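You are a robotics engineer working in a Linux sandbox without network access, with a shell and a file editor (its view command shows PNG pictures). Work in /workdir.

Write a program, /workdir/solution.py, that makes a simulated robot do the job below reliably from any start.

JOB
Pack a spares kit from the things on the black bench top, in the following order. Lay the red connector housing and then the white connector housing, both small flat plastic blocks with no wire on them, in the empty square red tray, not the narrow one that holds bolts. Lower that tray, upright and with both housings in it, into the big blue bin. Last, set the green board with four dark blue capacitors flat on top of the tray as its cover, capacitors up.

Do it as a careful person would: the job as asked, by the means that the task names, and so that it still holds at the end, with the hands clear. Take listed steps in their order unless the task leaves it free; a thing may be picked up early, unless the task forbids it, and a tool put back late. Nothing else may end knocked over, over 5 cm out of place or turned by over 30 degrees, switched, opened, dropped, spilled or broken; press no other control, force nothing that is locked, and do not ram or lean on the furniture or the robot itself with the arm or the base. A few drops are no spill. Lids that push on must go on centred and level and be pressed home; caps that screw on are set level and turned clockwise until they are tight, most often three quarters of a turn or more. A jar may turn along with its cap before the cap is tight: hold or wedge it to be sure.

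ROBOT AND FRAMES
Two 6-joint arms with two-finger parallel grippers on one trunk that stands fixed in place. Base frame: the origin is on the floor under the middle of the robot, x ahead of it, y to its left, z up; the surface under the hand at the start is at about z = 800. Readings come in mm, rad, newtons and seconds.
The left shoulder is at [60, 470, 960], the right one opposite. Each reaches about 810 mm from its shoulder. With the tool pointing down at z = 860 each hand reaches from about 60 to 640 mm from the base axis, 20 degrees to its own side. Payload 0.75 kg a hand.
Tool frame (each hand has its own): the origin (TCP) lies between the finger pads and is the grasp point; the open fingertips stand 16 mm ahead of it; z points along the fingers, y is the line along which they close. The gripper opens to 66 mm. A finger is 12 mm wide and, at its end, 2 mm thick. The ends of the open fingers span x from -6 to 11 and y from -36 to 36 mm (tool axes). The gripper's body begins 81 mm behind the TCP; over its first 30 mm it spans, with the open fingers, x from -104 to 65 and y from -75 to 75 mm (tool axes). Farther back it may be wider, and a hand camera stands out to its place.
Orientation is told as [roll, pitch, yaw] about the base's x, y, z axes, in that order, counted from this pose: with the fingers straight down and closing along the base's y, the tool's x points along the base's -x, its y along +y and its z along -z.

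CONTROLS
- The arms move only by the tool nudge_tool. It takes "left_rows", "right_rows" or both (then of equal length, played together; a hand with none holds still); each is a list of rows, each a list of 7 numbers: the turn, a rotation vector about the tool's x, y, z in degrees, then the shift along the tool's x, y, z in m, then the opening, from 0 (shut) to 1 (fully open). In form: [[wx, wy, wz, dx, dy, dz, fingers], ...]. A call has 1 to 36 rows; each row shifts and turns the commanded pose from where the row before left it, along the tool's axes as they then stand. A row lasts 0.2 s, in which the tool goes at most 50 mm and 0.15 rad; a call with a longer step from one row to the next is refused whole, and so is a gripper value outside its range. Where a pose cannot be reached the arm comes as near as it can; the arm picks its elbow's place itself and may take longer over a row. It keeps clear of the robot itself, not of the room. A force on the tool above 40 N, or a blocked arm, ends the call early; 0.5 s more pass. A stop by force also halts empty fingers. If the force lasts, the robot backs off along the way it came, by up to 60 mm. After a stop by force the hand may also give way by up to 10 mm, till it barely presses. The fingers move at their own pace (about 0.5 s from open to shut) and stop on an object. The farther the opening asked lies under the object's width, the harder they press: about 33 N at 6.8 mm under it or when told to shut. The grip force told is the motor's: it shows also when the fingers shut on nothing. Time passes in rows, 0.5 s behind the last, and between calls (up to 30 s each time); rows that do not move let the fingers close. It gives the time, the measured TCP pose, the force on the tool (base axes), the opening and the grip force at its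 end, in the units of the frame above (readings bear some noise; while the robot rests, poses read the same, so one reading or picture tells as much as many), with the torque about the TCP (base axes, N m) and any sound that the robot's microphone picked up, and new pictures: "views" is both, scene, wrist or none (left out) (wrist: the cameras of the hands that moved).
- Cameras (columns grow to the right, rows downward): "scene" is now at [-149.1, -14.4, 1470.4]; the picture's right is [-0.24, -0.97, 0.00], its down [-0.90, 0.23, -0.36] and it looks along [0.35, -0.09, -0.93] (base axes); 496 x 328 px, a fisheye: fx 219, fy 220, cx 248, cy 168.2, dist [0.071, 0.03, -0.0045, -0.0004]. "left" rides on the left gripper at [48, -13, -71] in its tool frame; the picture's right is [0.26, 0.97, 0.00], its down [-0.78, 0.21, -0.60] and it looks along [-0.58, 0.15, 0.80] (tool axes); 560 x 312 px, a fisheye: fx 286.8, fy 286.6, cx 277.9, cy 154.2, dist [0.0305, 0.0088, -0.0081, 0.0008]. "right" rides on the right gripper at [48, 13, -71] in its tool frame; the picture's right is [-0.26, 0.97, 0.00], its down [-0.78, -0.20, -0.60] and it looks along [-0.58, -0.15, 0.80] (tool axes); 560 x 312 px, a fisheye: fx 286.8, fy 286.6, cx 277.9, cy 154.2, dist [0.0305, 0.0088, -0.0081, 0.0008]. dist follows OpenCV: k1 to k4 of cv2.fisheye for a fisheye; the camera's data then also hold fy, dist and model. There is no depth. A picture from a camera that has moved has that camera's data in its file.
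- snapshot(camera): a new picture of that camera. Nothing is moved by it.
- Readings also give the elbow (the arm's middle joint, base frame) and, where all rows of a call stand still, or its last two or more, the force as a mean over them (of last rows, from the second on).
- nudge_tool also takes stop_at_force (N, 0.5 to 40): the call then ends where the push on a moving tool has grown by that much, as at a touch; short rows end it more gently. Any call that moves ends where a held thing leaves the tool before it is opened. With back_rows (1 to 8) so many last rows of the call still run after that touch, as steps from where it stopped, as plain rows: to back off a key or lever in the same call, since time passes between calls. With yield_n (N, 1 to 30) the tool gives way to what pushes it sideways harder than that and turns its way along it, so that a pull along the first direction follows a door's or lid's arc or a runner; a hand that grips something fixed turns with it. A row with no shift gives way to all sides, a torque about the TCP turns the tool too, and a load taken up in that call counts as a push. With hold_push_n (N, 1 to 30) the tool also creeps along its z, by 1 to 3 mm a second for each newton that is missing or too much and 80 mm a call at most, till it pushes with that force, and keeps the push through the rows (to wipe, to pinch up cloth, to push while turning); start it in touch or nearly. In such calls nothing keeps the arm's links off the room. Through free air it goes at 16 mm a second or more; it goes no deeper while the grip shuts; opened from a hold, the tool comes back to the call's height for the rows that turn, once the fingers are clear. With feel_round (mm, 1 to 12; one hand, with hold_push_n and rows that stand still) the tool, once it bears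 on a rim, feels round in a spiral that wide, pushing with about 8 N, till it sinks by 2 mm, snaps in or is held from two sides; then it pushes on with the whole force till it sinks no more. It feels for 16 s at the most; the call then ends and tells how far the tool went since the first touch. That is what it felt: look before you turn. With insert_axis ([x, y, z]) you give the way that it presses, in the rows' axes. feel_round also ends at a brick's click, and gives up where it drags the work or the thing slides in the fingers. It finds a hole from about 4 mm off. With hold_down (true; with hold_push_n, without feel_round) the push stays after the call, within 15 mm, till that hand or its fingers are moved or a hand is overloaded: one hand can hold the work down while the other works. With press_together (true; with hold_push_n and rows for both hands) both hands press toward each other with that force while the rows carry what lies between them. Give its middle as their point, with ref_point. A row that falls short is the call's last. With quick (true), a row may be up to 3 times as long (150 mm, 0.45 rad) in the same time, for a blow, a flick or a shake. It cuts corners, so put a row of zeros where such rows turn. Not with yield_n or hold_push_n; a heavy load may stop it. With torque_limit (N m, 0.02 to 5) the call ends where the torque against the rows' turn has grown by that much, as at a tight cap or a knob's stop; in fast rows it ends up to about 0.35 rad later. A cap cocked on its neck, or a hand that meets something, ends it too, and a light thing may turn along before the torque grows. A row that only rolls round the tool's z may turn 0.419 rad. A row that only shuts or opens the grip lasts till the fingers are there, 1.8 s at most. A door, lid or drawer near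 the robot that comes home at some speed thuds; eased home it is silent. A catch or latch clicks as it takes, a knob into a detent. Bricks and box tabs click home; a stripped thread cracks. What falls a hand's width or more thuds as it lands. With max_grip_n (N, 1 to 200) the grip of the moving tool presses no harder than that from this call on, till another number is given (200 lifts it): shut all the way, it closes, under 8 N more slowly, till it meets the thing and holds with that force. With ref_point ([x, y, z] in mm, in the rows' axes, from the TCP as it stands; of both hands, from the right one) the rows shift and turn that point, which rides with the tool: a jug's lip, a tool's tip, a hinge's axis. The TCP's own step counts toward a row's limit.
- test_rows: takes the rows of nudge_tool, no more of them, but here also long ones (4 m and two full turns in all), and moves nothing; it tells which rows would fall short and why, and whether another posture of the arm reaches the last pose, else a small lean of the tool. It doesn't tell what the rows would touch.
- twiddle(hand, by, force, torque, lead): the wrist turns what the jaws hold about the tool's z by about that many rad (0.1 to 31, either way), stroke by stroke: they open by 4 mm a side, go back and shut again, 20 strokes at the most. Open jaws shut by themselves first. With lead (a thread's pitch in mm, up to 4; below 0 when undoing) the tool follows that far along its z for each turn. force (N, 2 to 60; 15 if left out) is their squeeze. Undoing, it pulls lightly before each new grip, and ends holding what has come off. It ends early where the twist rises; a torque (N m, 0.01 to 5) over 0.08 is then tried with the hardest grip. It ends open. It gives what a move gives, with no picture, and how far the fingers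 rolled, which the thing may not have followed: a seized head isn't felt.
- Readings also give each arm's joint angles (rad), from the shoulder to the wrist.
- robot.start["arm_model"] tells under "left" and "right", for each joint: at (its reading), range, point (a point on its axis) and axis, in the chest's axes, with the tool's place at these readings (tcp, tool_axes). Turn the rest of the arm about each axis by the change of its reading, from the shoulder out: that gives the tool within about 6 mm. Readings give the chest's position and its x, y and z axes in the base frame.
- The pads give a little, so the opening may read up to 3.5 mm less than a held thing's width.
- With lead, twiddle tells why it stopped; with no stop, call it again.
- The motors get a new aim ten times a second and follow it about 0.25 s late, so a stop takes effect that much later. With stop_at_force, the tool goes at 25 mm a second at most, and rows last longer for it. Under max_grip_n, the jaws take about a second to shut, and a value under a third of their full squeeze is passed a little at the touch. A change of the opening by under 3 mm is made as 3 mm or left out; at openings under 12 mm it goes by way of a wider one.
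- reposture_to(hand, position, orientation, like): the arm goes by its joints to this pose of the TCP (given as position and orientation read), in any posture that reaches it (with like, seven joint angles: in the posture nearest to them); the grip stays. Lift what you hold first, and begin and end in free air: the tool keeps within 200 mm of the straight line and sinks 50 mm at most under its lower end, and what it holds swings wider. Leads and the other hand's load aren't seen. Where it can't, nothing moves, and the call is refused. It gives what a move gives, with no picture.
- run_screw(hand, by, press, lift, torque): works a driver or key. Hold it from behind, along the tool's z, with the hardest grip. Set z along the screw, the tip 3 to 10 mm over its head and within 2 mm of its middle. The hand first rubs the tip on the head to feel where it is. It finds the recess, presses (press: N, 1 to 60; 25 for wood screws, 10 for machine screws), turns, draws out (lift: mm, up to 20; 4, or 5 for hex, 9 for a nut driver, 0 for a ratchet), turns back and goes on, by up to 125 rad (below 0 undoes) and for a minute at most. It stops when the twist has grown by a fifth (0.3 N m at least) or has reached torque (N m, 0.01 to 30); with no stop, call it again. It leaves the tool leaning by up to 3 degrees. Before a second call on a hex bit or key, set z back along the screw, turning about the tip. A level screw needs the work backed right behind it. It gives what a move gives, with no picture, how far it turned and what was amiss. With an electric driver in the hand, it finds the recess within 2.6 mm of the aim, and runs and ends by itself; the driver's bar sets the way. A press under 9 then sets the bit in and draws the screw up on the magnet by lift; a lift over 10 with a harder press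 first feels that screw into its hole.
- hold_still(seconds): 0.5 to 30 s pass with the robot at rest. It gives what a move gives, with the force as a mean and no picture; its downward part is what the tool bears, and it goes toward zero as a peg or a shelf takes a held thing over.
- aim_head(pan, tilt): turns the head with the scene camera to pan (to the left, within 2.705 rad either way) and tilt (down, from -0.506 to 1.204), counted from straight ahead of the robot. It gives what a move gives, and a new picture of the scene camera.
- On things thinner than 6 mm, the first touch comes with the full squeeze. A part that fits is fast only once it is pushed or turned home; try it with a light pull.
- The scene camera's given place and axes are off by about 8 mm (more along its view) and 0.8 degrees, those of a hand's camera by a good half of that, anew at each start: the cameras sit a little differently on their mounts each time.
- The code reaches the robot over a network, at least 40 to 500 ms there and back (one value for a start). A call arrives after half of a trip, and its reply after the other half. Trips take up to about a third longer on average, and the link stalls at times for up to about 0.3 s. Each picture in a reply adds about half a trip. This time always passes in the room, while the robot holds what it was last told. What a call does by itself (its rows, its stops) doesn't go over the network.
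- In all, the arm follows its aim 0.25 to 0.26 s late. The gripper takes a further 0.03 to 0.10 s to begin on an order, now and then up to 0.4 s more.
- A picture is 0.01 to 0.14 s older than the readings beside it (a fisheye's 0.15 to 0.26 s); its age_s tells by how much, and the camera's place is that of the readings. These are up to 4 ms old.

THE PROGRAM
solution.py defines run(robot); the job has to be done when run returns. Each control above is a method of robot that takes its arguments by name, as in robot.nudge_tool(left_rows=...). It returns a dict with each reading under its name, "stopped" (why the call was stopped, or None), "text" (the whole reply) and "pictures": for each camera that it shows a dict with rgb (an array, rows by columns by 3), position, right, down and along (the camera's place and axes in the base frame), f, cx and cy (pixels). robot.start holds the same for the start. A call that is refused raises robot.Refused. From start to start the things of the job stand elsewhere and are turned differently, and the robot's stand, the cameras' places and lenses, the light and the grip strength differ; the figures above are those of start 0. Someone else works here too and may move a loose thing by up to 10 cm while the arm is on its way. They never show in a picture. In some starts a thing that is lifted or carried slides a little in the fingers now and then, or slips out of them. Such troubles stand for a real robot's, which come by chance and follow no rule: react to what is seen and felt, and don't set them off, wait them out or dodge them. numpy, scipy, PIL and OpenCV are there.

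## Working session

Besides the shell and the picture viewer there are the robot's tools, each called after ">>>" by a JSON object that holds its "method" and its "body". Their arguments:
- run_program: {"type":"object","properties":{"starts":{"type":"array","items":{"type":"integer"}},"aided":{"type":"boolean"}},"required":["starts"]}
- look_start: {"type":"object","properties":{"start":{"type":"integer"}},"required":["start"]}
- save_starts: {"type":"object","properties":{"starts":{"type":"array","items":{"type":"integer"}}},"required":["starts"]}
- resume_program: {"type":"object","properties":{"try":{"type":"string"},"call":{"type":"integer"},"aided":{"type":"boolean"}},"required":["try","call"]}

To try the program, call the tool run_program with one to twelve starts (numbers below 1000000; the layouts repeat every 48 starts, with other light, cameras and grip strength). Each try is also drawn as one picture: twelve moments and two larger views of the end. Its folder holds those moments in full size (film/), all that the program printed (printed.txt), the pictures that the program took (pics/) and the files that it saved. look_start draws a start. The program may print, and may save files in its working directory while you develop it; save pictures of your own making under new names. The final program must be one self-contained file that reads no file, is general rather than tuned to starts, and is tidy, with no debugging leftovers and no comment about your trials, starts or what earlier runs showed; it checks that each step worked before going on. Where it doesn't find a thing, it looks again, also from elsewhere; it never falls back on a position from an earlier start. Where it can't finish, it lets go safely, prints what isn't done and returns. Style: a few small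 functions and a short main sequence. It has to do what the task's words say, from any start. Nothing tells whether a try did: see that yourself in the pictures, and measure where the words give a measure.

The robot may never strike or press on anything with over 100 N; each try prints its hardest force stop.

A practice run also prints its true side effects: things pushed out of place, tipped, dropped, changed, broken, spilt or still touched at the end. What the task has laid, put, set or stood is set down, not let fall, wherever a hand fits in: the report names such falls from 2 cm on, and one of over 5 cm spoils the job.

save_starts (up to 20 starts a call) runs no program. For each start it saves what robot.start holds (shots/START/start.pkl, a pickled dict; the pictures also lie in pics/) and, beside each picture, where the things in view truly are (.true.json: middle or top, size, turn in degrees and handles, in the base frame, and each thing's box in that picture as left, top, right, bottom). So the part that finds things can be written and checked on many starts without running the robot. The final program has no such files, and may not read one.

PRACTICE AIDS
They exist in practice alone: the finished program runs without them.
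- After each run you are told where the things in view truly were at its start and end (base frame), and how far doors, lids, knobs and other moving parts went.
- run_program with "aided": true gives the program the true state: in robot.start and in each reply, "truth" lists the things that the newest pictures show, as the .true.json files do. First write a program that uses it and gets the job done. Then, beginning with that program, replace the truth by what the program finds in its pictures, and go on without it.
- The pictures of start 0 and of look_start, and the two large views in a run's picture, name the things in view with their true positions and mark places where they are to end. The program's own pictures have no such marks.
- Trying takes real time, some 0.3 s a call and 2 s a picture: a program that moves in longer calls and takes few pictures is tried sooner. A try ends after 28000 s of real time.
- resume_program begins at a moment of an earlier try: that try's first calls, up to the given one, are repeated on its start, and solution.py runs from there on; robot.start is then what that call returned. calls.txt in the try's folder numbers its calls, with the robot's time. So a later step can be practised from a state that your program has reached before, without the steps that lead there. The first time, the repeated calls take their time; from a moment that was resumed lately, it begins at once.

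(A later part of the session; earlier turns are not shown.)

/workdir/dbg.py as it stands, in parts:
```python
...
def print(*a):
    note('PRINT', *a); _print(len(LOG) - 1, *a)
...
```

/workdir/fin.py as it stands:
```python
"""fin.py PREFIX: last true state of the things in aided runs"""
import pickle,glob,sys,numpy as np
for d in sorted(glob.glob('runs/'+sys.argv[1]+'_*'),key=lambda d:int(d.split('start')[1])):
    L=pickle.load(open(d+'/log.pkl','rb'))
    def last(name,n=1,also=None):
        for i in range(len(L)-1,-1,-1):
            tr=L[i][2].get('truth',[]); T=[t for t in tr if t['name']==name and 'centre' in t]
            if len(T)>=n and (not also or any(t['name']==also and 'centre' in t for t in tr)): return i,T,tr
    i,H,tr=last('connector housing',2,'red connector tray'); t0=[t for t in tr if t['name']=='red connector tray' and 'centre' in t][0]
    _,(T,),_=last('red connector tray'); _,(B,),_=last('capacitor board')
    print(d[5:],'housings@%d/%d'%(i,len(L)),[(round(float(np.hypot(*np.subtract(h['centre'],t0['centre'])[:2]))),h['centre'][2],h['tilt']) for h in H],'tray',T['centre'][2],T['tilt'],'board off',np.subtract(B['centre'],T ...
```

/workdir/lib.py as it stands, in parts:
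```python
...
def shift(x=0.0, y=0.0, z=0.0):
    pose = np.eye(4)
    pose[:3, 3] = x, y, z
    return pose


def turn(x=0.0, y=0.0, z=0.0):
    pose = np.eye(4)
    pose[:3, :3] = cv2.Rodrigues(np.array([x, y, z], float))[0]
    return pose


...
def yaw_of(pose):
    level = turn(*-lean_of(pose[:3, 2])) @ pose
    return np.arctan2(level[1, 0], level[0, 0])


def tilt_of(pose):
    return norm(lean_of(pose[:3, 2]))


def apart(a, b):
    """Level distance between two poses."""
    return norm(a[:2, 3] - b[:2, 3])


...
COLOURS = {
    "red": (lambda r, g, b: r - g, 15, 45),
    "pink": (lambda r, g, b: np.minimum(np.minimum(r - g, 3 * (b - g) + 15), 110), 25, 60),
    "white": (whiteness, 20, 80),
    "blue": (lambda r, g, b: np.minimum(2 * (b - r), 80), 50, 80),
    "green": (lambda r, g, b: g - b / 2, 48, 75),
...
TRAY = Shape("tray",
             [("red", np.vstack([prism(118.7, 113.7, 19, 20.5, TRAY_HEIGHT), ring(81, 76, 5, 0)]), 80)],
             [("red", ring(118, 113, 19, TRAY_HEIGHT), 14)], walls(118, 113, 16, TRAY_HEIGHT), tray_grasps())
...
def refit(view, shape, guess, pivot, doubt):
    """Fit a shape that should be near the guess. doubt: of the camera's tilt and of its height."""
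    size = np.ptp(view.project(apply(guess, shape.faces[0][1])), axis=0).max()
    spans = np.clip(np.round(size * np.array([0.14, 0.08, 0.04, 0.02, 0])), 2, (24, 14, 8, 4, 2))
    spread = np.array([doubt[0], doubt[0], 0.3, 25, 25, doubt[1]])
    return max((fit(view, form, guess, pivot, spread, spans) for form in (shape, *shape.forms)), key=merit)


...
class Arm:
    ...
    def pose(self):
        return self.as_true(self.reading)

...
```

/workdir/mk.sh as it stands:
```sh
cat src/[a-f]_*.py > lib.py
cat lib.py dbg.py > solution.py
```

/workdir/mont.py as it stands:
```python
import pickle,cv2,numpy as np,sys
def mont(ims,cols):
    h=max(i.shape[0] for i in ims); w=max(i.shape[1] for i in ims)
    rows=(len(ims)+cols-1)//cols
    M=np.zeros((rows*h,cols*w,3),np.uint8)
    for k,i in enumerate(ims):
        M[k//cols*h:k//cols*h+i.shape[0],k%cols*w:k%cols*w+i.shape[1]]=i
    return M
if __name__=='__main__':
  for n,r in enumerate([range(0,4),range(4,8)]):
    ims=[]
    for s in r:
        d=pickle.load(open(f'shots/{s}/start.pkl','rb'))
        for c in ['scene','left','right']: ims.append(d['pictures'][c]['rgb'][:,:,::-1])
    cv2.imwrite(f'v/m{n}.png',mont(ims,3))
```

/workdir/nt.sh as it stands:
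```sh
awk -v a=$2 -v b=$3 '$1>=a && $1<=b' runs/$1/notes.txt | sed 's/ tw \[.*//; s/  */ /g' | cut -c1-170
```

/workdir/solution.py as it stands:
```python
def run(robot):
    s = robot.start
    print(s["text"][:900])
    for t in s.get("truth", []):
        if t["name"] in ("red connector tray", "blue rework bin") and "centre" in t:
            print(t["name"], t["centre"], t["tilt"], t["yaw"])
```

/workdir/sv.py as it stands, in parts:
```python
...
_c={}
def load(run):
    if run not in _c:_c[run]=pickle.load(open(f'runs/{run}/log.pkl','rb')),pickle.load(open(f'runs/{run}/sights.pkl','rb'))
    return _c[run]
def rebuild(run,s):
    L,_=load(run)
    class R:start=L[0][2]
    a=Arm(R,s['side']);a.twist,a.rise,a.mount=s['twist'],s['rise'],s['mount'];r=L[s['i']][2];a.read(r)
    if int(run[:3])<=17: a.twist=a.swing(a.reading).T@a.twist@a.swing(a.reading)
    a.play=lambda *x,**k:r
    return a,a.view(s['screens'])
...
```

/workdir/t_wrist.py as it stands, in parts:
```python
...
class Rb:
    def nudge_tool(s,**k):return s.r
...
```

>>> {"method": "resume_program", "body": {"try": "032_start33", "call": 144, "aided": true}}

```text
start 33: the program ran to its end; ended at 234 s after 0 calls; force stops 1, the hardest at 43 N; side effects: housing tray is still touched; picture: runs/034_start33/film.png
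truly, at the start (base frame, mm): connector housing middle [322.0, 93.0, 804.0], turned 144.0 degrees; red connector tray top [430.0, 29.0, 803.0], turned -66.0 degrees; connector housing middle [318.0, -75.0, 804.0], turned -168.0 degrees; red connector tray middle [430.0, 29.0, 811.0], turned -66.0 degrees; blue rework bin middle [327.0, -375.0, 840.0], turned 14.0 degrees; capacitor board middle [333.0, 263.0, 825.0], turned -176.0 degrees; brass nut middle [540.0, 280.0, 807.0], turned -80.0 degrees; sleeved lead connector middle [612.0, 140.0, 803.0], turned 162.0 degrees; hex bolt middle [545.0, 295.0, 808.0], turned -109.0 degrees; hex bolt middle [560.0, 275.0, 808.0], turned -74.0 degrees; driver bit middle [694.0, -114.0, 818.0], slid to 0.0 (shut 0.0, open 3.0); red bolt tray middle [569.0, 288.0, 811.0], turned -91.0 degrees; brass nut middle [569.0, 303.0, 807.0], turned 172.0 degrees; hex bolt middle [580.0, 296.0, 808.0], turned 155.0 degrees
truly, at the end (base frame, mm): connector housing middle [343.0, -416.0, 813.0], turned 12.0 degrees; red connector tray top [329.0, -419.0, 808.0], turned -169.0 degrees; connector housing middle [312.0, -424.0, 813.0], turned 99.0 degrees; red connector tray middle [329.0, -418.0, 816.0], turned -169.0 degrees; blue rework bin middle [327.0, -375.0, 840.0], turned 14.0 degrees; capacitor board middle [333.0, 263.0, 825.0], turned -176.0 degrees; bare chassis fan rotor middle [434.0, -676.0, 923.0], turned to -0.0 degrees (shut 0.0, open 360.0); front panel middle [230.0, -712.0, 905.0], turned -90.0 degrees; bare chassis middle [428.0, -810.0, 910.0], turned -90.0 degrees; brass nut middle [540.0, 280.0, 807.0], turned -80.0 degrees; hex bolt middle [545.0, 295.0, 808.0], turned -109.0 degrees; brass nut middle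 [569.0, 303.0, 807.0], turned 172.0 degrees; hex bolt middle [560.0, 275.0, 808.0], turned -74.0 degrees; red bolt tray middle [569.0, 288.0, 811.0], turned -91.0 degrees; hex bolt middle [580.0, 296.0, 808.0], turned 155.0 degrees; hex bolt middle [595.0, 285.0, 808.0], turned 149.0 degrees
truly, parts that move: driver bit slides from 0 (shut) to 3 (open) mm: 0 at the start, 0 to 0 on the way, 0 at the end; bare chassis fan rotor turns from 0 (shut) to 360 (open) degrees: -0 at the start, -0 to -0 on the way, -0 at the end; bare chassis breaker toggle turns from -25 (shut) to 25 (open) degrees: -25 at the start, -25 to -25 on the way, -25 at the end; right pallet stop turns from 0 (shut) to 175 (open) degrees: -0 at the start, -0 to -0 on the way, -0 at the end
t: 234.3
left_position: [250.1, 399.5, 1048.5]
left_orientation: [-0.005, 0.005, -0.096]
left_force: [1.6, 0.0, -0.3]
left_wrist_torque: [0.01, 0.0, -0.02]
left_finger_gap: 65.9
left_gripper_force: 0.0
left_joint angles: [0.349, -0.517, 0.0, 2.094, 0.007, 1.569, 0.251]
left_elbow: [-31.2, 502.9, 1249.8]
right_position: [334.7, -372.0, 826.8]
right_orientation: [-0.466, -0.019, 0.194]
right_force: [0.2, 1.0, 1.7]
right_wrist_torque: [0.31, -0.12, -0.02]
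right_finger_gap: 2.5
right_gripper_force: 8.2
right_joint angles: [0.63, 0.229, 0.0, 2.232, -0.536, 0.948, 0.817]
right_elbow: [161.9, -396.0, 1238.9]
right joints allow a turn about the tool's z of: [2.094, -3.84]
chest position: [0.0, 0.3, 960.0]
chest axes: [[1.0, 0.0, 0.0001], [0.0, 1.0, -0.0001], [-0.0001, 0.0001, 1.0]]
head pan, tilt: [-0.002, 0.848]
stops so far: 1, the hardest at 43 N
stopped in row 2 (right hand): the force on th
red connector tray [329.0, -418.0, 816.0] 1 -169.0
blue rework bin [327.0, -375.0, 840.0] 0 14.0
```

```bash
cd /workdir && python3 - <<'EOF'
import pickle,numpy as np
L=pickle.load(open('runs/033_start33/log.pkl','rb'))
rows=np.round(L[108][1]['right_rows'],6).tolist()
print(np.round(np.array(rows)[:,3:6]*1000,1))
open('solution.py','w').write('''
import numpy as np
ROWS=%r
def show(r):
    tr=r.get("truth",[])
    print(round(r["t"],1),np.round(r["right_position"]),r["right_finger_gap"],r["right_gripper_force"],[(t["centre"],t["tilt"]) for t in tr if t["name"] in ("red connector tray","connector housing") and "centre" in t])
def run(robot):
    show(robot.start)
    for row in ROWS:
        show(robot.nudge_tool(right_rows=[row]))
'''%rows)
EOF
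```

```text
[[ -3.8  -8.7 -12.3]
 [ -0.8  -2.6  -6.4]
 [ -2.2  -7.1 -17.6]
 [ -3.   -9.8 -24.1]
 [ -3.   -9.8 -24.1]
 [ -2.2  -7.1 -17.6]
 [ -0.8  -2.6  -6.4]]
```

>>> {"method": "resume_program", "body": {"try": "033_start33", "call": 107, "aided": true}}

```text
start 33: the program ran to its end; ended at 184 s after 7 calls; force stops 0; side effects: none; picture: runs/035_start33/film.png
truly, at the start (base frame, mm): connector housing middle [322.0, 93.0, 804.0], turned 144.0 degrees; red connector tray top [430.0, 29.0, 803.0], turned -66.0 degrees; connector housing middle [318.0, -75.0, 804.0], turned -168.0 degrees; red connector tray middle [430.0, 29.0, 811.0], turned -66.0 degrees; blue rework bin middle [327.0, -375.0, 840.0], turned 14.0 degrees; capacitor board middle [333.0, 263.0, 825.0], turned -176.0 degrees; brass nut middle [540.0, 280.0, 807.0], turned -80.0 degrees; sleeved lead connector middle [612.0, 140.0, 803.0], turned 162.0 degrees; hex bolt middle [545.0, 295.0, 808.0], turned -109.0 degrees; hex bolt middle [560.0, 275.0, 808.0], turned -74.0 degrees; driver bit middle [694.0, -114.0, 818.0], slid to 0.0 (shut 0.0, open 3.0); red bolt tray middle [569.0, 288.0, 811.0], turned -91.0 degrees; brass nut middle [569.0, 303.0, 807.0], turned 172.0 degrees; hex bolt middle [580.0, 296.0, 808.0], turned 155.0 degrees
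truly, at the end (base frame, mm): connector housing middle [461.0, 110.0, 804.0], turned -32.0 degrees; red connector tray top [413.0, 23.0, 803.0], turned -65.0 degrees; connector housing middle [532.0, 110.0, 804.0], turned -146.0 degrees; red connector tray middle [413.0, 23.0, 811.0], turned -65.0 degrees; blue rework bin middle [327.0, -375.0, 840.0], turned 14.0 degrees; capacitor board middle [333.0, 263.0, 825.0], turned -176.0 degrees; sleeved lead connector middle [612.0, 140.0, 803.0], turned 162.0 degrees; small screw middle [660.0, -21.0, 811.0], turned -99.0 degrees; small screw middle [660.0, -28.0, 811.0], turned 46.0 degrees; small screw middle [660.0, -36.0, 811.0], turned -136.0 degrees; small screw middle [660.0, -44.0, 811.0], turned 82.0 degrees; small screw middle [660.0, -51.0, 811.0], turned -96.0 degrees; small screw middle [667.0, -10.0, 811.0], turned -116.0 degrees; small screw middle [667.0, -17.0, 811.0], turned 164.0 degrees; small screw middle [667.0, -25.0, 811.0], turned -42.0 degrees; small screw middle [667.0, -32.0, 811.0], turned 90.0 degrees
truly, parts that move: driver bit slides from 0 (shut) to 3 (open) mm: 0 at the start, 0 to 0 on the way, 0 at the end; bare chassis fan rotor turns from 0 (shut) to 360 (open) degrees: -0 at the start, -0 to -0 on the way, -0 at the end; bare chassis breaker toggle turns from -25 (shut) to 25 (open) degrees: -25 at the start, -25 to -25 on the way, -25 at the end
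176.8 [385.  10. 817.] 2.5 6.8 [([425.0, 41.0, 808.0], 0), ([438.0, 14.0, 808.0], 0), ([428.0, 28.0, 811.0], 0)]
177.7 [385.  11. 822.] 2.5 6.6 [([425.0, 42.0, 813.0], 1), ([438.0, 15.0, 813.0], 1), ([428.0, 29.0, 815.0], 1)]
178.6 [385.  10. 823.] 2.5 6.2 [([425.0, 42.0, 814.0], 1), ([438.0, 14.0, 814.0], 1), ([428.0, 28.0, 817.0], 1)]
179.6 [383.   7. 829.] 2.5 6.2 [([422.0, 39.0, 818.0], 2), ([436.0, 12.0, 819.0], 2), ([426.0, 26.0, 821.0], 2)]
180.5 [385.   8. 855.] 2.5 6.8 [([423.0, 41.0, 845.0], 2), ([437.0, 13.0, 845.0], 2), ([427.0, 27.0, 848.0], 2)]
181.4 [385.   9. 881.] 2.5 6.6 [([423.0, 42.0, 871.0], 2), ([437.0, 14.0, 871.0], 2), ([426.0, 28.0, 874.0], 2)]
182.5 [386.  11. 901.] 3.6 0.7 [([477.0, 75.0, 906.0], 137), ([496.0, 51.0, 904.0], 84), ([428.0, 32.0, 887.0], 3)]
183.7 [386.  12. 904.] 0.0 24.2 [([461.0, 110.0, 804.0], 0), ([532.0, 110.0, 804.0], 180), ([413.0, 23.0, 811.0], 0)]
```

```bash
cd /workdir && sh mk.sh && python3 -c "import lib" && diff final_v1.py lib.py
```

```text
131c131
<     "blue": (lambda r, g, b: np.minimum(b - r, 80), 25, 60),
---
>     "blue": (lambda r, g, b: np.minimum(2 * (b - r), 80), 50, 80),
225c225
<             [("blue", np.vstack([prism(214, 274, 19, 78.5, BIN_HEIGHT), ring(180, 240, 8, 0)]), 100)],
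---
>             [("blue", np.vstack([prism(216, 276, 20, 78.5, BIN_HEIGHT), ring(180, 240, 8, 0)]), 100)],
686a687,688
>         if shape is BIN:
>             place = self.standing(BIN, place)
```

>>> {"method": "run_program", "body": {"starts": [33,81,78,2], "aided": true}}

```text
start 33: the program ran to its end; ended at 387 s after 222 calls; force stops 0; side effects: none; picture: runs/036_start33/film.png
truly, at the start (base frame, mm): connector housing middle [322.0, 93.0, 804.0], turned 144.0 degrees; red connector tray top [430.0, 29.0, 803.0], turned -66.0 degrees; connector housing middle [318.0, -75.0, 804.0], turned -168.0 degrees; red connector tray middle [430.0, 29.0, 811.0], turned -66.0 degrees; blue rework bin middle [327.0, -375.0, 840.0], turned 14.0 degrees; capacitor board middle [333.0, 263.0, 825.0], turned -176.0 degrees; brass nut middle [540.0, 280.0, 807.0], turned -80.0 degrees; sleeved lead connector middle [612.0, 140.0, 803.0], turned 162.0 degrees; hex bolt middle [545.0, 295.0, 808.0], turned -109.0 degrees; hex bolt middle [560.0, 275.0, 808.0], turned -74.0 degrees; driver bit middle [694.0, -114.0, 818.0], slid to 0.0 (shut 0.0, open 3.0); red bolt tray middle [569.0, 288.0, 811.0], turned -91.0 degrees; brass nut middle [569.0, 303.0, 807.0], turned 172.0 degrees; hex bolt middle [580.0, 296.0, 808.0], turned 155.0 degrees
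truly, at the end (base frame, mm): connector housing middle [358.0, -409.0, 812.0], turned 12.0 degrees; red connector tray top [343.0, -413.0, 807.0], turned -167.0 degrees; connector housing middle [328.0, -416.0, 812.0], turned 101.0 degrees; red connector tray middle [343.0, -413.0, 815.0], turned -167.0 degrees; blue rework bin middle [327.0, -375.0, 840.0], turned 14.0 degrees; capacitor board middle [343.0, -413.0, 851.0], turned 13.0 degrees; first spare panel lamp wire connector middle [260.0, -638.0, 1009.0], turned -117.0 degrees; first spare panel lamp twisted wires middle [257.0, -672.0, 1002.0]; first spare panel arc force wire connector middle [278.0, -685.0, 1054.0], turned -136.0 degrees; first spare panel arc force twisted wires middle [265.0, -699.0, 1018.0]; first spare panel current twisted wires middle [231.0, -716.0, 1015.0]; bare chassis fan rotor middle [434.0, -676.0, 923.0], turned to -0.0 degrees (shut 0.0, open 360.0); front panel middle [230.0, -712.0, 905.0], turned -90.0 degrees; first spare panel meter twisted wires middle [290.0, -760.0, 1044.0]; bare chassis breaker toggle middle [435.0, -651.0, 838.0], turned to -25.0 degrees (shut -25.0, open 25.0); brass nut middle [540.0, 280.0, 807.0], turned -80.0 degrees
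truly, parts that move: driver bit slides from 0 (shut) to 3 (open) mm: 0 at the start, 0 to 0 on the way, 0 at the end; bare chassis fan rotor turns from 0 (shut) to 360 (open) degrees: -0 at the start, -0 to -0 on the way, -0 at the end; bare chassis breaker toggle turns from -25 (shut) to 25 (open) degrees: -25 at the start, -25 to -25 on the way, -25 at the end; right pallet stop turns from 0 (shut) to 175 (open) degrees: -0 at the start, -0 to -0 on the way, -0 at the end
175 Trying again: the right arm stopped short: stopped in row 7 (right hand): the held thing left the tool; the commanded pose is now the measured one.

start 81: the program ran to its end; ended at 369 s after 227 calls; force stops 0; side effects: none; picture: runs/036_start81/film.png
truly, at the start (base frame, mm): connector housing middle [322.0, 93.0, 804.0], turned 144.0 degrees; red connector tray top [430.0, 29.0, 803.0], turned -66.0 degrees; connector housing middle [318.0, -75.0, 804.0], turned -168.0 degrees; red connector tray middle [430.0, 29.0, 811.0], turned -66.0 degrees; blue rework bin middle [327.0, -375.0, 840.0], turned 14.0 degrees; capacitor board middle [333.0, 263.0, 825.0], turned -176.0 degrees; brass nut middle [540.0, 280.0, 807.0], turned -80.0 degrees; hex bolt middle [545.0, 295.0, 808.0], turned -109.0 degrees; hex bolt middle [560.0, 275.0, 808.0], turned -74.0 degrees; red bolt tray middle [569.0, 288.0, 811.0], turned -91.0 degrees
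truly, at the end (base frame, mm): red connector tray middle [330.0, -346.0, 815.0], turned 9.0 degrees; blue rework bin middle [327.0, -375.0, 840.0], turned 14.0 degrees; capacitor board middle [331.0, -344.0, 851.0], turned 9.0 degrees; first spare panel current twisted wires middle [231.0, -716.0, 1015.0]; bare chassis fan rotor middle [434.0, -676.0, 923.0], turned to -0.0 degrees (shut 0.0, open 360.0); bare chassis breaker toggle middle [435.0, -651.0, 838.0], turned to -25.0 degrees (shut -25.0, open 25.0); front panel middle [230.0, -712.0, 905.0], turned -90.0 degrees; first spare panel meter twisted wires middle [290.0, -760.0, 1044.0]; brass nut middle [540.0, 280.0, 807.0], turned -80.0 degrees; hex bolt middle [545.0, 295.0, 808.0], turned -109.0 degrees; brass nut middle [569.0, 303.0, 807.0], turned 172.0 degrees; hex bolt middle [560.0, 275.0, 808.0], turned -74.0 degrees; red bolt tray middle [569.0, 288.0, 811.0], turned -91.0 degrees; hex bolt middle [580.0, 296.0, 808.0], turned 155.0 degrees; bare chassis middle [428.0, -810.0, 910.0], turned -90.0 degrees; hex bolt middle [595.0, 285.0, 808.0], turned 149.0 degrees
truly, parts that move: bare chassis fan rotor turns from 0 (shut) to 360 (open) degrees: -0 at the start, -0 to -0 on the way, -0 at the end; bare chassis breaker toggle turns from -25 (shut) to 25 (open) degrees: -25 at the start, -25 to -25 on the way, -25 at the end; driver bit slides from 0 (shut) to 3 (open) mm: 0 at the start, 0 to 0 on the way, 0 at the end; right pallet stop turns from 0 (shut) to 175 (open) degrees: -0 at the start, -0 to -0 on the way, -0 at the end
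129 Trying again: the bin is not where it was.

start 78: the program ran to its end; ended at 537 s after 275 calls; force stops 0; side effects: none; picture: runs/036_start78/film.png
truly, at the start (base frame, mm): connector housing middle [332.0, -57.0, 804.0], turned -76.0 degrees; red connector tray top [513.0, -8.0, 803.0], turned -148.0 degrees; connector housing middle [265.0, 8.0, 804.0], turned -131.0 degrees; red connector tray middle [513.0, -8.0, 811.0], turned -148.0 degrees; blue rework bin middle [482.0, -244.0, 840.0], turned -93.0 degrees; capacitor board middle [441.0, 268.0, 825.0], turned 114.0 degrees
truly, at the end (base frame, mm): connector housing middle [525.0, -269.0, 812.0], turned 178.0 degrees; red connector tray top [521.0, -245.0, 807.0], turned 87.0 degrees; red connector tray middle [521.0, -245.0, 815.0], turned 87.0 degrees; blue rework bin middle [482.0, -244.0, 840.0], turned -93.0 degrees; capacitor board middle [521.0, -243.0, 851.0], turned 88.0 degrees; first spare panel lamp twisted wires middle [307.0, -672.0, 1002.0]; first spare panel arc force twisted wires middle [315.0, -700.0, 1018.0]; first spare panel current twisted wires middle [281.0, -716.0, 1015.0]; first spare panel current wire connector middle [277.0, -753.0, 1022.0], turned -109.0 degrees; front panel middle [280.0, -712.0, 905.0], turned -90.0 degrees; first spare panel meter twisted wires middle [340.0, -760.0, 1044.0]; bare chassis fan rotor middle [484.0, -676.0, 923.0], turned to -0.0 degrees (shut 0.0, open 360.0); bare chassis breaker toggle middle [485.0, -651.0, 838.0], turned to -25.0 degrees (shut -25.0, open 25.0); brass nut middle [590.0, 280.0, 807.0], turned -80.0 degrees; hex bolt middle [595.0, 295.0, 808.0], turned -109.0 degrees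; bare chassis middle [478.0, -810.0, 910.0], turned -90.0 degrees
truly, parts that move: bare chassis fan rotor turns from 0 (shut) to 360 (open) degrees: -0 at the start, -0 to -0 on the way, -0 at the end; bare chassis breaker toggle turns from -25 (shut) to 25 (open) degrees: -25 at the start, -25 to -25 on the way, -25 at the end; right pallet stop turns from 0 (shut) to 175 (open) degrees: -0 at the start, -0 to -0 on the way, -0 at the end; driver bit slides from 0 (shut) to 3 (open) mm: 0 at the start, 0 to 0 on the way, 0 at the end; current knob turns from -135 (shut) to 135 (open) degrees: 0 at the start, 0 to 0 on the way, 0 at the end; driver direction switch turns from 0 (shut) to 90 (open) degrees: 0 at the start, 0 to 0 on the way, 0 at the end; coupler sleeve slides from 0 (shut) to 4 (open) mm: -0 at the start, -0 to -0 on the way, -0 at the end

start 2: the program ran to its end; ended at 317 s after 200 calls; force stops 0; side effects: none; picture: runs/036_start2/film.png
truly, at the start (base frame, mm): connector housing middle [274.0, 75.0, 804.0], turned 91.0 degrees; red connector tray top [452.0, 71.0, 803.0], turned 14.0 degrees; connector housing middle [217.0, 61.0, 804.0], turned -62.0 degrees; red connector tray middle [452.0, 71.0, 811.0], turned 14.0 degrees; blue rework bin middle [410.0, -335.0, 840.0], turned 79.0 degrees; capacitor board middle [380.0, 341.0, 825.0], turned 100.0 degrees; brass nut middle [540.0, 280.0, 807.0], turned -80.0 degrees; hex bolt middle [545.0, 295.0, 808.0], turned -109.0 degrees; hex bolt middle [560.0, 275.0, 808.0], turned -74.0 degrees; red bolt tray middle [569.0, 288.0, 811.0], turned -91.0 degrees; brass nut middle [569.0, 303.0, 807.0], turned 172.0 degrees; hex bolt middle [580.0, 296.0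, 808.0], turned 155.0 degrees; sleeved lead connector middle [612.0, 139.0, 803.0], turned 162.0 degrees; hex bolt middle [595.0, 285.0, 808.0], turned 149.0 degrees; red lead middle [689.0, 146.0, 817.0]
truly, at the end (base frame, mm): red connector tray top [373.0, -326.0, 807.0], turned 169.0 degrees; red connector tray middle [373.0, -326.0, 815.0], turned 169.0 degrees; blue rework bin middle [410.0, -335.0, 840.0], turned 79.0 degrees; capacitor board middle [372.0, -326.0, 851.0], turned 169.0 degrees; first spare panel lamp wire connector middle [260.0, -638.0, 1009.0], turned -117.0 degrees; first spare panel lamp twisted wires middle [257.0, -672.0, 1002.0]; first spare panel arc force wire connector middle [277.0, -685.0, 1054.0], turned -136.0 degrees; first spare panel arc force twisted wires middle [265.0, -700.0, 1018.0]; first spare panel current twisted wires middle [231.0, -716.0, 1015.0]; bare chassis fan rotor middle [434.0, -676.0, 923.0], turned to -0.0 degrees (shut 0.0, open 360.0); front panel middle [230.0, -712.0, 905.0], turned -90.0 degrees; first spare panel meter twisted wires middle [290.0, -760.0, 1044.0]; bare chassis breaker toggle middle [435.0, -651.0, 838.0], turned to -25.0 degrees (shut -25.0, open 25.0); brass nut middle [540.0, 280.0, 807.0], turned -80.0 degrees; hex bolt middle [545.0, 295.0, 808.0], turned -109.0 degrees; brass nut middle [569.0, 303.0, 807.0], turned 172.0 degrees
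truly, parts that move: bare chassis fan rotor turns from 0 (shut) to 360 (open) degrees: -0 at the start, -0 to -0 on the way, -0 at the end; bare chassis breaker toggle turns from -25 (shut) to 25 (open) degrees: -25 at the start, -25 to -25 on the way, -25 at the end; driver bit slides from 0 (shut) to 3 (open) mm: 0 at the start, 0 to 0 on the way, 0 at the end; left pallet stop turns from 0 (shut) to 175 (open) degrees: -0 at the start, -0 to -0 on the way, -0 at the end; right pallet stop turns from 0 (shut) to 175 (open) degrees: -0 at the start, -0 to -0 on the way, -0 at the end; driver direction switch turns from 0 (shut) to 90 (open) degrees: 0 at the start, 0 to 0 on the way, 0 at the end; coupler sleeve slides from 0 (shut) to 4 (open) mm: -0 at the start, -0 to -0 on the way, -0 at the end
123 Trying again: the board is not where it was.
```

```bash
cd /workdir && python3 fin.py 036; grep -hE "sight . bin|PICK|PRINT|mismatch" runs/036_start81/notes.txt | sed 's/  */ /g; s/ tw \[.*//' | cut -c1-140 | sed -n '4,30p'; echo; grep -hE "sight . bin|PICK|PRINT|overhang" runs/036_start78/notes.txt | sed 's/  */ /g; s/ tw \[.*//; s/first.*best//' | cut -c1-120 | sed -n '4,30p'; grep -h "sight . bin" runs/036_start33/notes.txt | sed 's/  */ /g; s/ tw \[.*//; s/first.*best//' | cut -c1-120
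```

```text
036_start2 housings@177/201 [(21, 812.0, 0), (15, 812.0, 0)] tray 815.0 0 board off [-1.  0. 36.] 0 0
036_start33 housings@222/223 [(16, 812.0, 0), (15, 812.0, 0)] tray 815.0 0 board off [ 0.  0. 36.] 0 0
036_start78 housings@249/276 [(24, 812.0, 0), (16, 812.0, 0)] tray 815.0 0 board off [ 0.  2. 36.] 0 1
036_start81 housings@205/228 [(17, 812.0, 0), (18, 812.0, 0)] tray 815.0 0 board off [ 1.  2. 36.] 0 0
 35 PICK left red housing grasp [15] lean 13 open 34 t 68.2
 45 mismatch 0.02
 61 PICK left white housing grasp [24] lean 24 open 48 t 104.6
 76 mismatch 0.04
 90 PICK right tray grasp [27] lean 24 open 26 t 147.6
108 mismatch 0.17
109 sight r bin r0 first 0.00/0.00 best 0.00/0.00 NONE
111 mismatch 0.18
112 sight r bin r0 first 0.00/0.00 best 0.00/0.00 NONE
114 mismatch 0.18
115 sight r bin r0 first 0.00/0.00 best 0.00/0.00 NONE
129 PRINT Trying again: the bin is not where it was.
131 sight r bin r130 first 1.00/0.56 best 1.00/0.56 at [ 331.3 -382.5 800. ] yaw 14.5 tilt 0.0 moved 0.5 err [ 4.3 -7.5] 0.5
137 PICK right tray grasp [20] lean 21 open 26 t 221.5
156 mismatch 0.07
165 sight r bin r130 first 1.00/0.59 best 1.00/0.59 at [ 331.1 -382.7 800. ] yaw 14.6 tilt 0.0 moved 0.3 err [ 4.1 -7.7] 0.6
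171 PICK left board grasp [6] lean 0 open 66.0 t 274.5
191 sight r bin r130 first 1.00/0.59 best 1.00/0.59 at [ 330.9 -381.7 800. ] yaw 14.6 tilt 0.0 moved 1.0 err [ 3.9 -6.7] 0.6
202 PICK right board grasp [0] lean 0 open 66.0 t 333.8
215 mismatch 0.06
224 sight r bin r130 first 1.00/0.58 best 1.00/0.58 at [ 331.3 -382.6 800. ] yaw 14.8 tilt 0.0 moved 3.5 err [ 4.3 -7.6] 0.8

 34 PICK right red housing grasp [26] lean 34 open 48 t 77.1
 61 PICK right white housing grasp [3] lean 24 open 34 t 122.2
 99 PICK left tray grasp [25] lean 21 open 26 t 181.2
121 sight r bin r130  0.98/0.53 at [ 482.7 -240.8 800. ] yaw 88.3 tilt 0.0 moved 0.5 err [0.7 3.2] 1.3
176 PICK right tray grasp [15] lean 21 open 26 t 340.8
205 sight r bin r130  0.65/0.62 at [ 506.9 -242.9 801.2] yaw 88.4 tilt 1.8 moved 24.2 err [24.9 1.1] 1.4
212 PICK left board grasp [9] lean 0 open 66.0 t 412.9
231 sight r bin r130  1.00/0.47 at [ 480.2 -240.8 800. ] yaw 88.0 tilt 0.0 moved 26.7 err [-1.8 3.2] 1.0
246 PICK right board grasp [0] lean 0 open 66.0 t 486.4
271 sight r bin r130  1.00/0.53 at [ 481.5 -241.1 800. ] yaw 88.2 tilt 0.0 moved 1.8 err [-0.5 2.9] 1.2
274 overhang [0. 0.]
 20 sight r bin r130  1.00/0.50 at [ 332.3 -406.4 800.4] yaw 11.4 tilt 4.9 moved 67.7 err [ 5.3 -31.4] -2.6
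 22 sight r bin r130  0.98/0.58 at [ 327.7 -407.2 795.4] yaw 11.4 tilt 4.7 moved 4.6 err [ 0.7 -32.2] -2.6
 24 sight r bin r130  0.97/0.63 at [ 332.2 -387.4 800. ] yaw 11.5 tilt 0.0 moved 1.3 err [ 5.2 -12.4] -2.5
 26 sight r bin r130  0.98/0.62 at [ 331.5 -385.2 800. ] yaw 13.5 tilt 0.0 moved 2.3 err [ 4.5 -10.2] -0.5
111 sight r bin r0  0.81/0.26 at [ 347.5 -370.5 799.4] yaw 14.6 tilt 0.4 moved 21.7 err [20.5 4.5] 0.6
122 sight r bin r130  0.92/0.51 at [ 329.2 -379.4 800. ] yaw 12.9 tilt 0.0 moved 20.3 err [ 2.2 -4.4] -1.1
149 sight r bin r130  1.00/0.64 at [ 331.8 -384.2 800. ] yaw 13.5 tilt 0.0 moved 5.5 err [ 4.8 -9.2] -0.5
179 sight r bin r130  1.00/0.59 at [ 331.5 -384.2 800. ] yaw 13.6 tilt 0.0 moved 4.5 err [ 4.5 -9.2] -0.4
218 sight r bin r130  1.00/0.61 at [ 332.1 -384.7 800. ] yaw 13.5 tilt 0.0 moved 2.4 err [ 5.1 -9.7] -0.5
```

```bash
cd /workdir && python3 sv.py 036_start81:109 036_start78:205,231 036_start33:111,122 c=3; sh nt.sh 036_start78 119 176 | cut -c1-120 | head -24; grep -h mismatch runs/036_start33/notes.txt | tr '\n' ' '
```

```text
121 sight r bin r130 first 0.98/0.53 best 0.98/0.53 at [ 482.7 -240.8 800. ] yaw 88.3 tilt 0.0 moved 0.5 err [0.7 3.2] 1
124 sight l tray r130 first 0.93/0.95 best 0.93/0.95 at [358.4 46.8 769. ] yaw 0.8 tilt 6.2 moved 18.3 err [14.4 -9.2] 1
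125 sight l red h r130 first 0.50/1.00 best 0.50/1.00 NONE
128 sight l red h r130 first 0.12/1.00 best 0.12/1.00 NONE
133 sight l red h r130 first 0.35/1.00 best 0.35/1.00 NONE
135 sight l red h r130 first 0.00/0.88 best 0.00/0.88 NONE
137 sight l red h r130 first 0.00/0.72 best 0.00/0.72 NONE
141 sight l red h r130 first 0.33/1.00 best 0.33/1.00 NONE
143 sight l red h r130 first 0.00/0.78 best 0.00/0.78 NONE
145 sight l red h r130 first 0.00/0.88 best 0.00/0.88 NONE
148 sight r red h r130 first 0.00/1.00 best 0.00/1.00 NONE
152 sight l red h r130 first 0.12/1.00 best 0.13/0.57 NONE
156 sight r red h r130 first 0.00/1.00 best 0.00/1.00 NONE
158 sight r red h r130 first 0.00/1.00 best 0.00/1.00 NONE
160 sight r red h r130 first 0.00/1.00 best 0.00/1.00 NONE
162 sight r red h r130 first 0.00/1.00 best 0.00/1.00 NONE
164 sight r red h r130 first 0.00/1.00 best 0.85/1.00 at [364.8 63.8 799.9] yaw -77.3 tilt 0.0 moved 166.9 err [-2.2 3.8
167 sight l red h r130 first 0.23/1.00 best 0.23/1.00 NONE
170 sight r red h r130 first 0.00/1.00 best 1.00/1.00 at [366. 63.2 801.6] yaw -88.5 tilt 0.2 moved 183.1 err [-1. 3.2] 
173 sight l red h r130 first 1.00/1.00 best 1.00/1.00 at [372.9 62.4 804.5] yaw -88.3 tilt 0.1 moved 7.0 err [5.9 2.4] 1
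174 sight l white r130 first 0.25/1.00 best 1.00/1.00 at [332.7 59.7 805.5] yaw 1.8 tilt 0.1 moved 14.9 err [5.7 2.7] 2.
176 sight l tray r130 first 0.68/0.90 best 0.84/0.91 at [357.6 48.4 773.5] yaw -88.6 tilt 8.0 moved 1.7 err [13.6 -7.6] 
176 PICK right tray grasp [15] lean 21 open 26 t 340.8
 47 mismatch 0.02  78 mismatch 0.03 110 mismatch 0.23 113 mismatch 0.03 209 mismatch 0.07 
```

View /workdir/v/a.png

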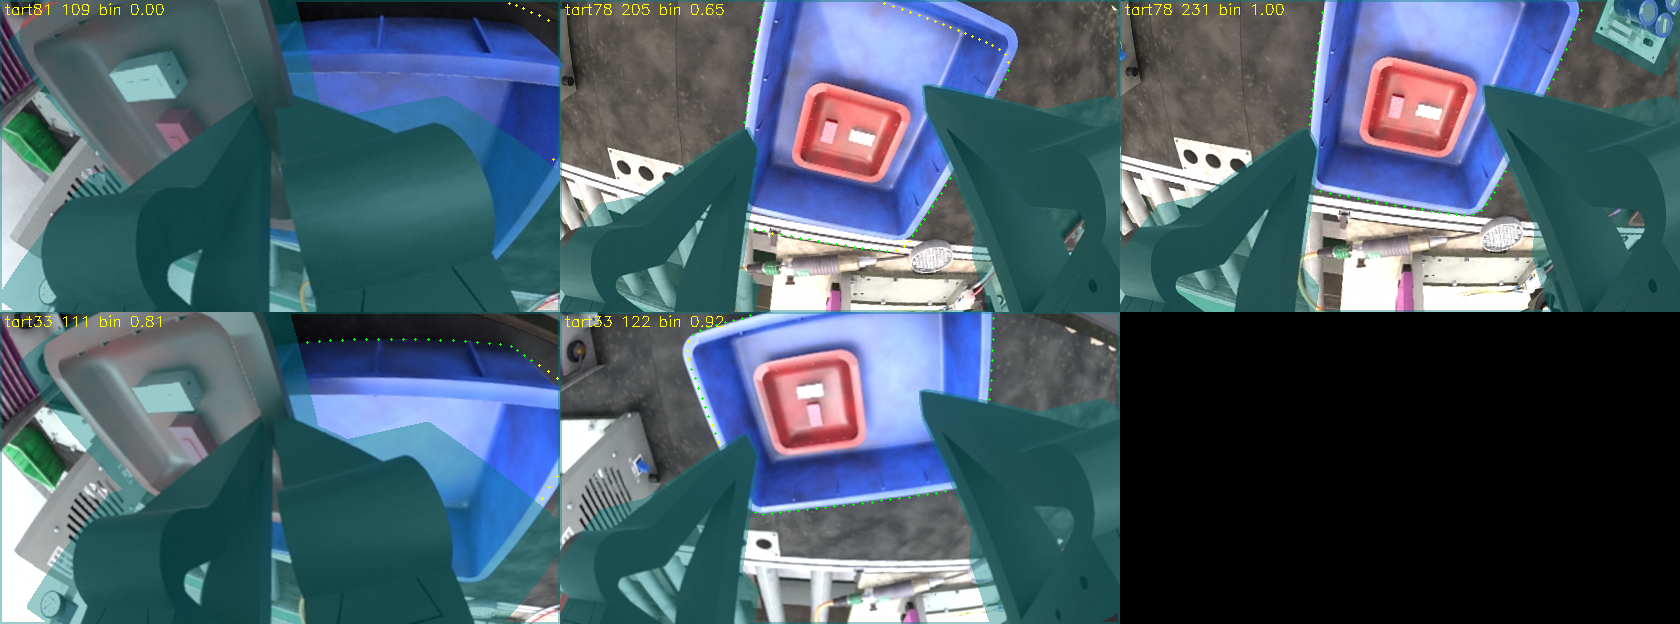

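```bash
cd /workdir && grep -E "sight l (tray|board)|PICK|lower l|grip|carry" runs/036_start78/notes.txt | sed 's/  */ /g; s/first.*best//' | awk '$1<=124' | cut -c1-150 | grep -v "^ *[3-9][0-9] \(grip\|carry\)" ; python3 sv.py 036_start78:124,125,176 036_start78:128,170,174 c=3; python3 - <<'EOF'
import pickle
L=pickle.load(open('/workdir/runs/036_start78/log.pkl','rb'))
for i in (118,124,176): print(i,L[i][2]['left_position'],L[i][2]['left_orientation'],[(t['centre'],t['tilt'],t['yaw']) for t in L[i][2].get('truth',[]) if t['name'] in('red connector tray','connector housing') and 'centre' in t])
EOF
```

```text
 11 sight l board r130  0.79/0.88 at [443.9 269.3 800. ] yaw 112.8 tilt 0.0 moved 14.7 err [2.9 1.3] -1.2 tw [-2.2 -0.6 -0. ] 1.8
 13 sight l board r130  0.81/0.86 at [443.7 269.6 800. ] yaw 112.9 tilt 0.0 moved 0.3 err [2.7 1.6] -1.1 tw [-2.2 -0.5 0. ] 1.5
 15 sight l board r130  0.79/0.87 at [444.5 272. 800. ] yaw 116.1 tilt 0.0 moved 2.5 err [3.5 4. ] 2.1 tw [-2.5 -0.5 3.1] 1.7
 17 sight l tray r130  0.85/1.00 at [528.5 -15. 776.4] yaw 34.3 tilt 2.8 moved 24.5 err [15.5 -7. ] 2.3 tw [-2.5 -0.5 3.1] 1.7
 34 PICK right red housing grasp [26] lean 34 open 48 t 77.1
 61 PICK right white housing grasp [3] lean 24 open 34 t 122.2
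 99 PICK left tray grasp [25] lean 21 open 26 t 181.2
103 sight l tray r0  1.00/0.39 at [515.2 -3.5 797.5] yaw 33.4 tilt 0.5 moved 4.0 err [2.2 3.5] 1.4 tw [-2.5 -0.5 3.1] 1.7
106 lower l from [-2.4 -0.3 37. ] to [-0.4 -0.2 0.8] lead [ 5.3 -4.2 9.6] calls 3 stretch 543
107 grip 13.0 gap 13.0 force 0.1
108 lower l from [-0.5 0.7 5.2] to [-0.4 0.9 0.8] lead [ 4.9 -4.5 9. ] calls 1 stretch 545
109 grip 0 gap 2.5 force 6.5
111 carry underside [26, 45] lead [ 2.1 -4.5 20.6] gap 2.5
116 lower l from [-1.5 2.5 27.6] to [ 1.7 -2.5 0.9] lead [ 1.8 -2.6 -0.3] calls 4 stretch 414
117 grip 24 gap 23.0 force 0.0
124 sight l tray r130  0.93/0.95 at [358.4 46.8 769. ] yaw 0.8 tilt 6.2 moved 18.3 err [14.4 -9.2] 1.8 tw [-2.5 -0.5 3.1] 1.7
118 [347.4, 102.6, 925.4] [-0.3, 0.013, -0.059] [([367.0, 60.0, 808.0], 0, -90.0), ([327.0, 57.0, 808.0], 0, 179.0), ([344.0, 56.0, 811.0], 0, 179.0)]
124 [309.5, 113.2, 994.5] [0.043, 0.022, -1.009] [([367.0, 60.0, 808.0], 0, -90.0), ([327.0, 57.0, 808.0], 0, 179.0), ([344.0, 56.0, 811.0], 0, 179.0)]
176 [323.5, 99.5, 961.5] [0.044, 0.028, -1.01] [([367.0, 60.0, 808.0], 0, -90.0), ([327.0, 57.0, 808.0], 0, 179.0), ([344.0, 56.0, 811.0], 0, 179.0)]
```

View /workdir/v/a.png

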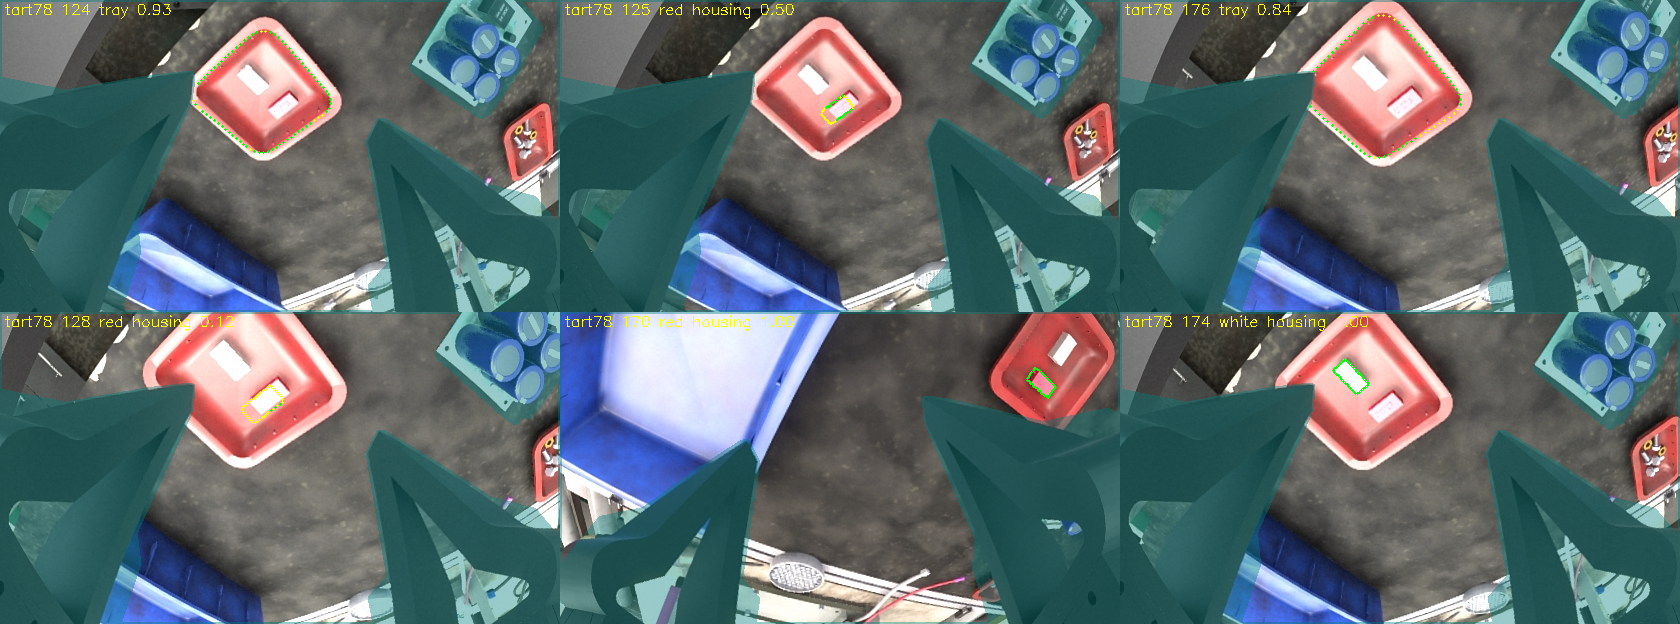

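```bash
cd /workdir && cat > t_tray.py <<'EOF'
import lib,glob,sys,pickle,numpy as np
from lib import *
from sv import rebuild,load,_c
from multiprocessing import Pool
F={'A':lambda r,g,b:r-g,
   'B':lambda r,g,b:np.maximum(r-g,np.minimum(r-150,3*(r-b)+30)),
   'C':lambda r,g,b:np.maximum(r-g,np.minimum(r-150,3*(r-b)+70)),
   'D':lambda r,g,b:np.minimum(np.maximum(r-g,np.minimum(r-150,3*(r-b)+70)),100),
   'E':lambda r,g,b:np.maximum(r-g,np.minimum(1.5*(r-180),4*(r-b)+80)),}
def one(d):
    run=d[5:];L,S=load(run);out=[]
    ss=[s for s in S if s['shape']=='tray' and s['place'] is not None]
    for s in ss if run.endswith('start78') else ss[::2]:
        arm,v=rebuild(run,s);row=[]
        for k,f in F.items():
            lib.COLOURS['red']=(f,15,45)
            p=refit(v,TRAY,shift(*s['guess'][:2,3],s['level'])@turn(z=yaw_of(s['place'])),arm.pose[:3,3],(0.04,4) if s['reach'] else (0.01,2))
            row.append([p.fitting,np.degrees(tilt_of(p.pose)),p.pose[2,3]-s['level'],*p.pose[:2,3]])
        out.append((run,s['i'],row,s['reach']>0,apart(s['guess'],s['place'])))
    _c.clear();return out
if __name__=='__main__':
    ds=[d for d in sorted(glob.glob('runs/0*')) if int(d[5:8])>=22 and glob.glob(d+'/sights.pkl')]
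    R=[r for r in sum(Pool(2).map(one,ds),[]) if r[4]<26];pickle.dump(R,open('tt.pkl','wb'))
    np.set_printoptions(precision=2,suppress=True,linewidth=170)
    for whole in (True,False):
        A=np.array([r[2] for r in R if r[3]==whole]);good=A[:,0,0]>0.97;print(whole,A.shape,good.sum())
        for j,k in enumerate(F):
            a=A[:,j];print(k,'fit',np.percentile(a[:,0],[0,1,3,10]),'vs A: dz',np.percentile((a-A[:,0])[good,2],[0,5,50,95,100]),'dxy',np.percentile(norm((a-A[:,0])[good,3:],axis=1),[50,95,100]))
    for r in R:
        a=np.array(r[2])
        if a[:,0].min()<0.85 or abs(a[:,2]).max()>8: print(r[0],r[1],int(r[3]),a[:,0],a[:,2].round(0))
EOF
timeout 570 python3 t_tray.py 2>&1 | tail -40
```

```text
True (271, 5, 5) 259
A fit [0.71 0.86 0.95 1.  ] vs A: dz [0. 0. 0. 0. 0.] dxy [0. 0. 0.]
B fit [0.8  0.84 0.95 1.  ] vs A: dz [-3.95 -1.79  0.    0.07  0.41] dxy [0.   0.79 2.39]
C fit [0.88 0.95 0.96 1.  ] vs A: dz [-3.95 -1.79  0.    0.08  1.23] dxy [0.   0.79 2.39]
D fit [0.88 0.95 0.96 1.  ] vs A: dz [-3.95 -1.71  0.    0.17  1.34] dxy [0.05 0.79 2.39]
E fit [0.86 0.93 0.95 0.99] vs A: dz [-4.51 -2.29  0.    0.    0.76] dxy [0.  1.  2.7]
False (199, 5, 5) 132
A fit [0.32 0.83 0.88 0.91] vs A: dz [0. 0. 0. 0. 0.] dxy [0. 0. 0.]
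B fit [0.32 0.82 0.85 0.91] vs A: dz [-1.49 -0.53  0.    0.    0.16] dxy [0.   0.33 1.41]
C fit [0.32 0.82 0.85 0.91] vs A: dz [-1.49 -0.51  0.    0.01  0.67] dxy [0.   0.39 1.41]
D fit [0.29 0.82 0.85 0.91] vs A: dz [-1.49 -0.47  0.    0.12  0.8 ] dxy [0.03 0.42 2.56]
E fit [0.32 0.83 0.85 0.91] vs A: dz [-1.7  -0.77  0.    0.    0.65] dxy [0.   0.38 1.39]
022_start27 80 0 [0.88 0.85 0.85 0.85 0.83] [4. 4. 4. 4. 4.]
022_start78 17 1 [0.85 0.8  0.96 0.96 0.99] [-18.  -0.   3.   3.   2.]
029_start112 76 0 [0.83 0.83 0.83 0.83 0.83] [-0. -0. -0. -0. -0.]
030_start119 48 0 [0.32 0.32 0.32 0.29 0.32] [-3. -3. -3.  1. -3.]
030_start124 47 0 [1.   0.82 0.82 0.82 1.  ] [ 0. -1. -1. -1. -1.]
031_start973 43 0 [0.74 0.74 0.74 0.74 0.74] [-0. -0. -0. -0. -0.]
033_start33 312 0 [1.   0.95 0.95 0.95 0.84] [1. 0. 1. 1. 1.]
033_start33 372 0 [0.88 0.84 0.91 0.91 0.84] [0. 0. 0. 0. 0.]
036_start78 17 1 [0.71 0.82 1.   0.99 0.97] [-21.  -3.  -2.  -2.  -4.]
036_start78 124 1 [0.86 0.84 1.   1.   1.  ] [-27.  -4.  -3.  -3.  -3.]
036_start78 176 1 [0.83 0.84 0.88 0.88 0.86] [-24.  -0.  -0.  -0.  -1.]
```

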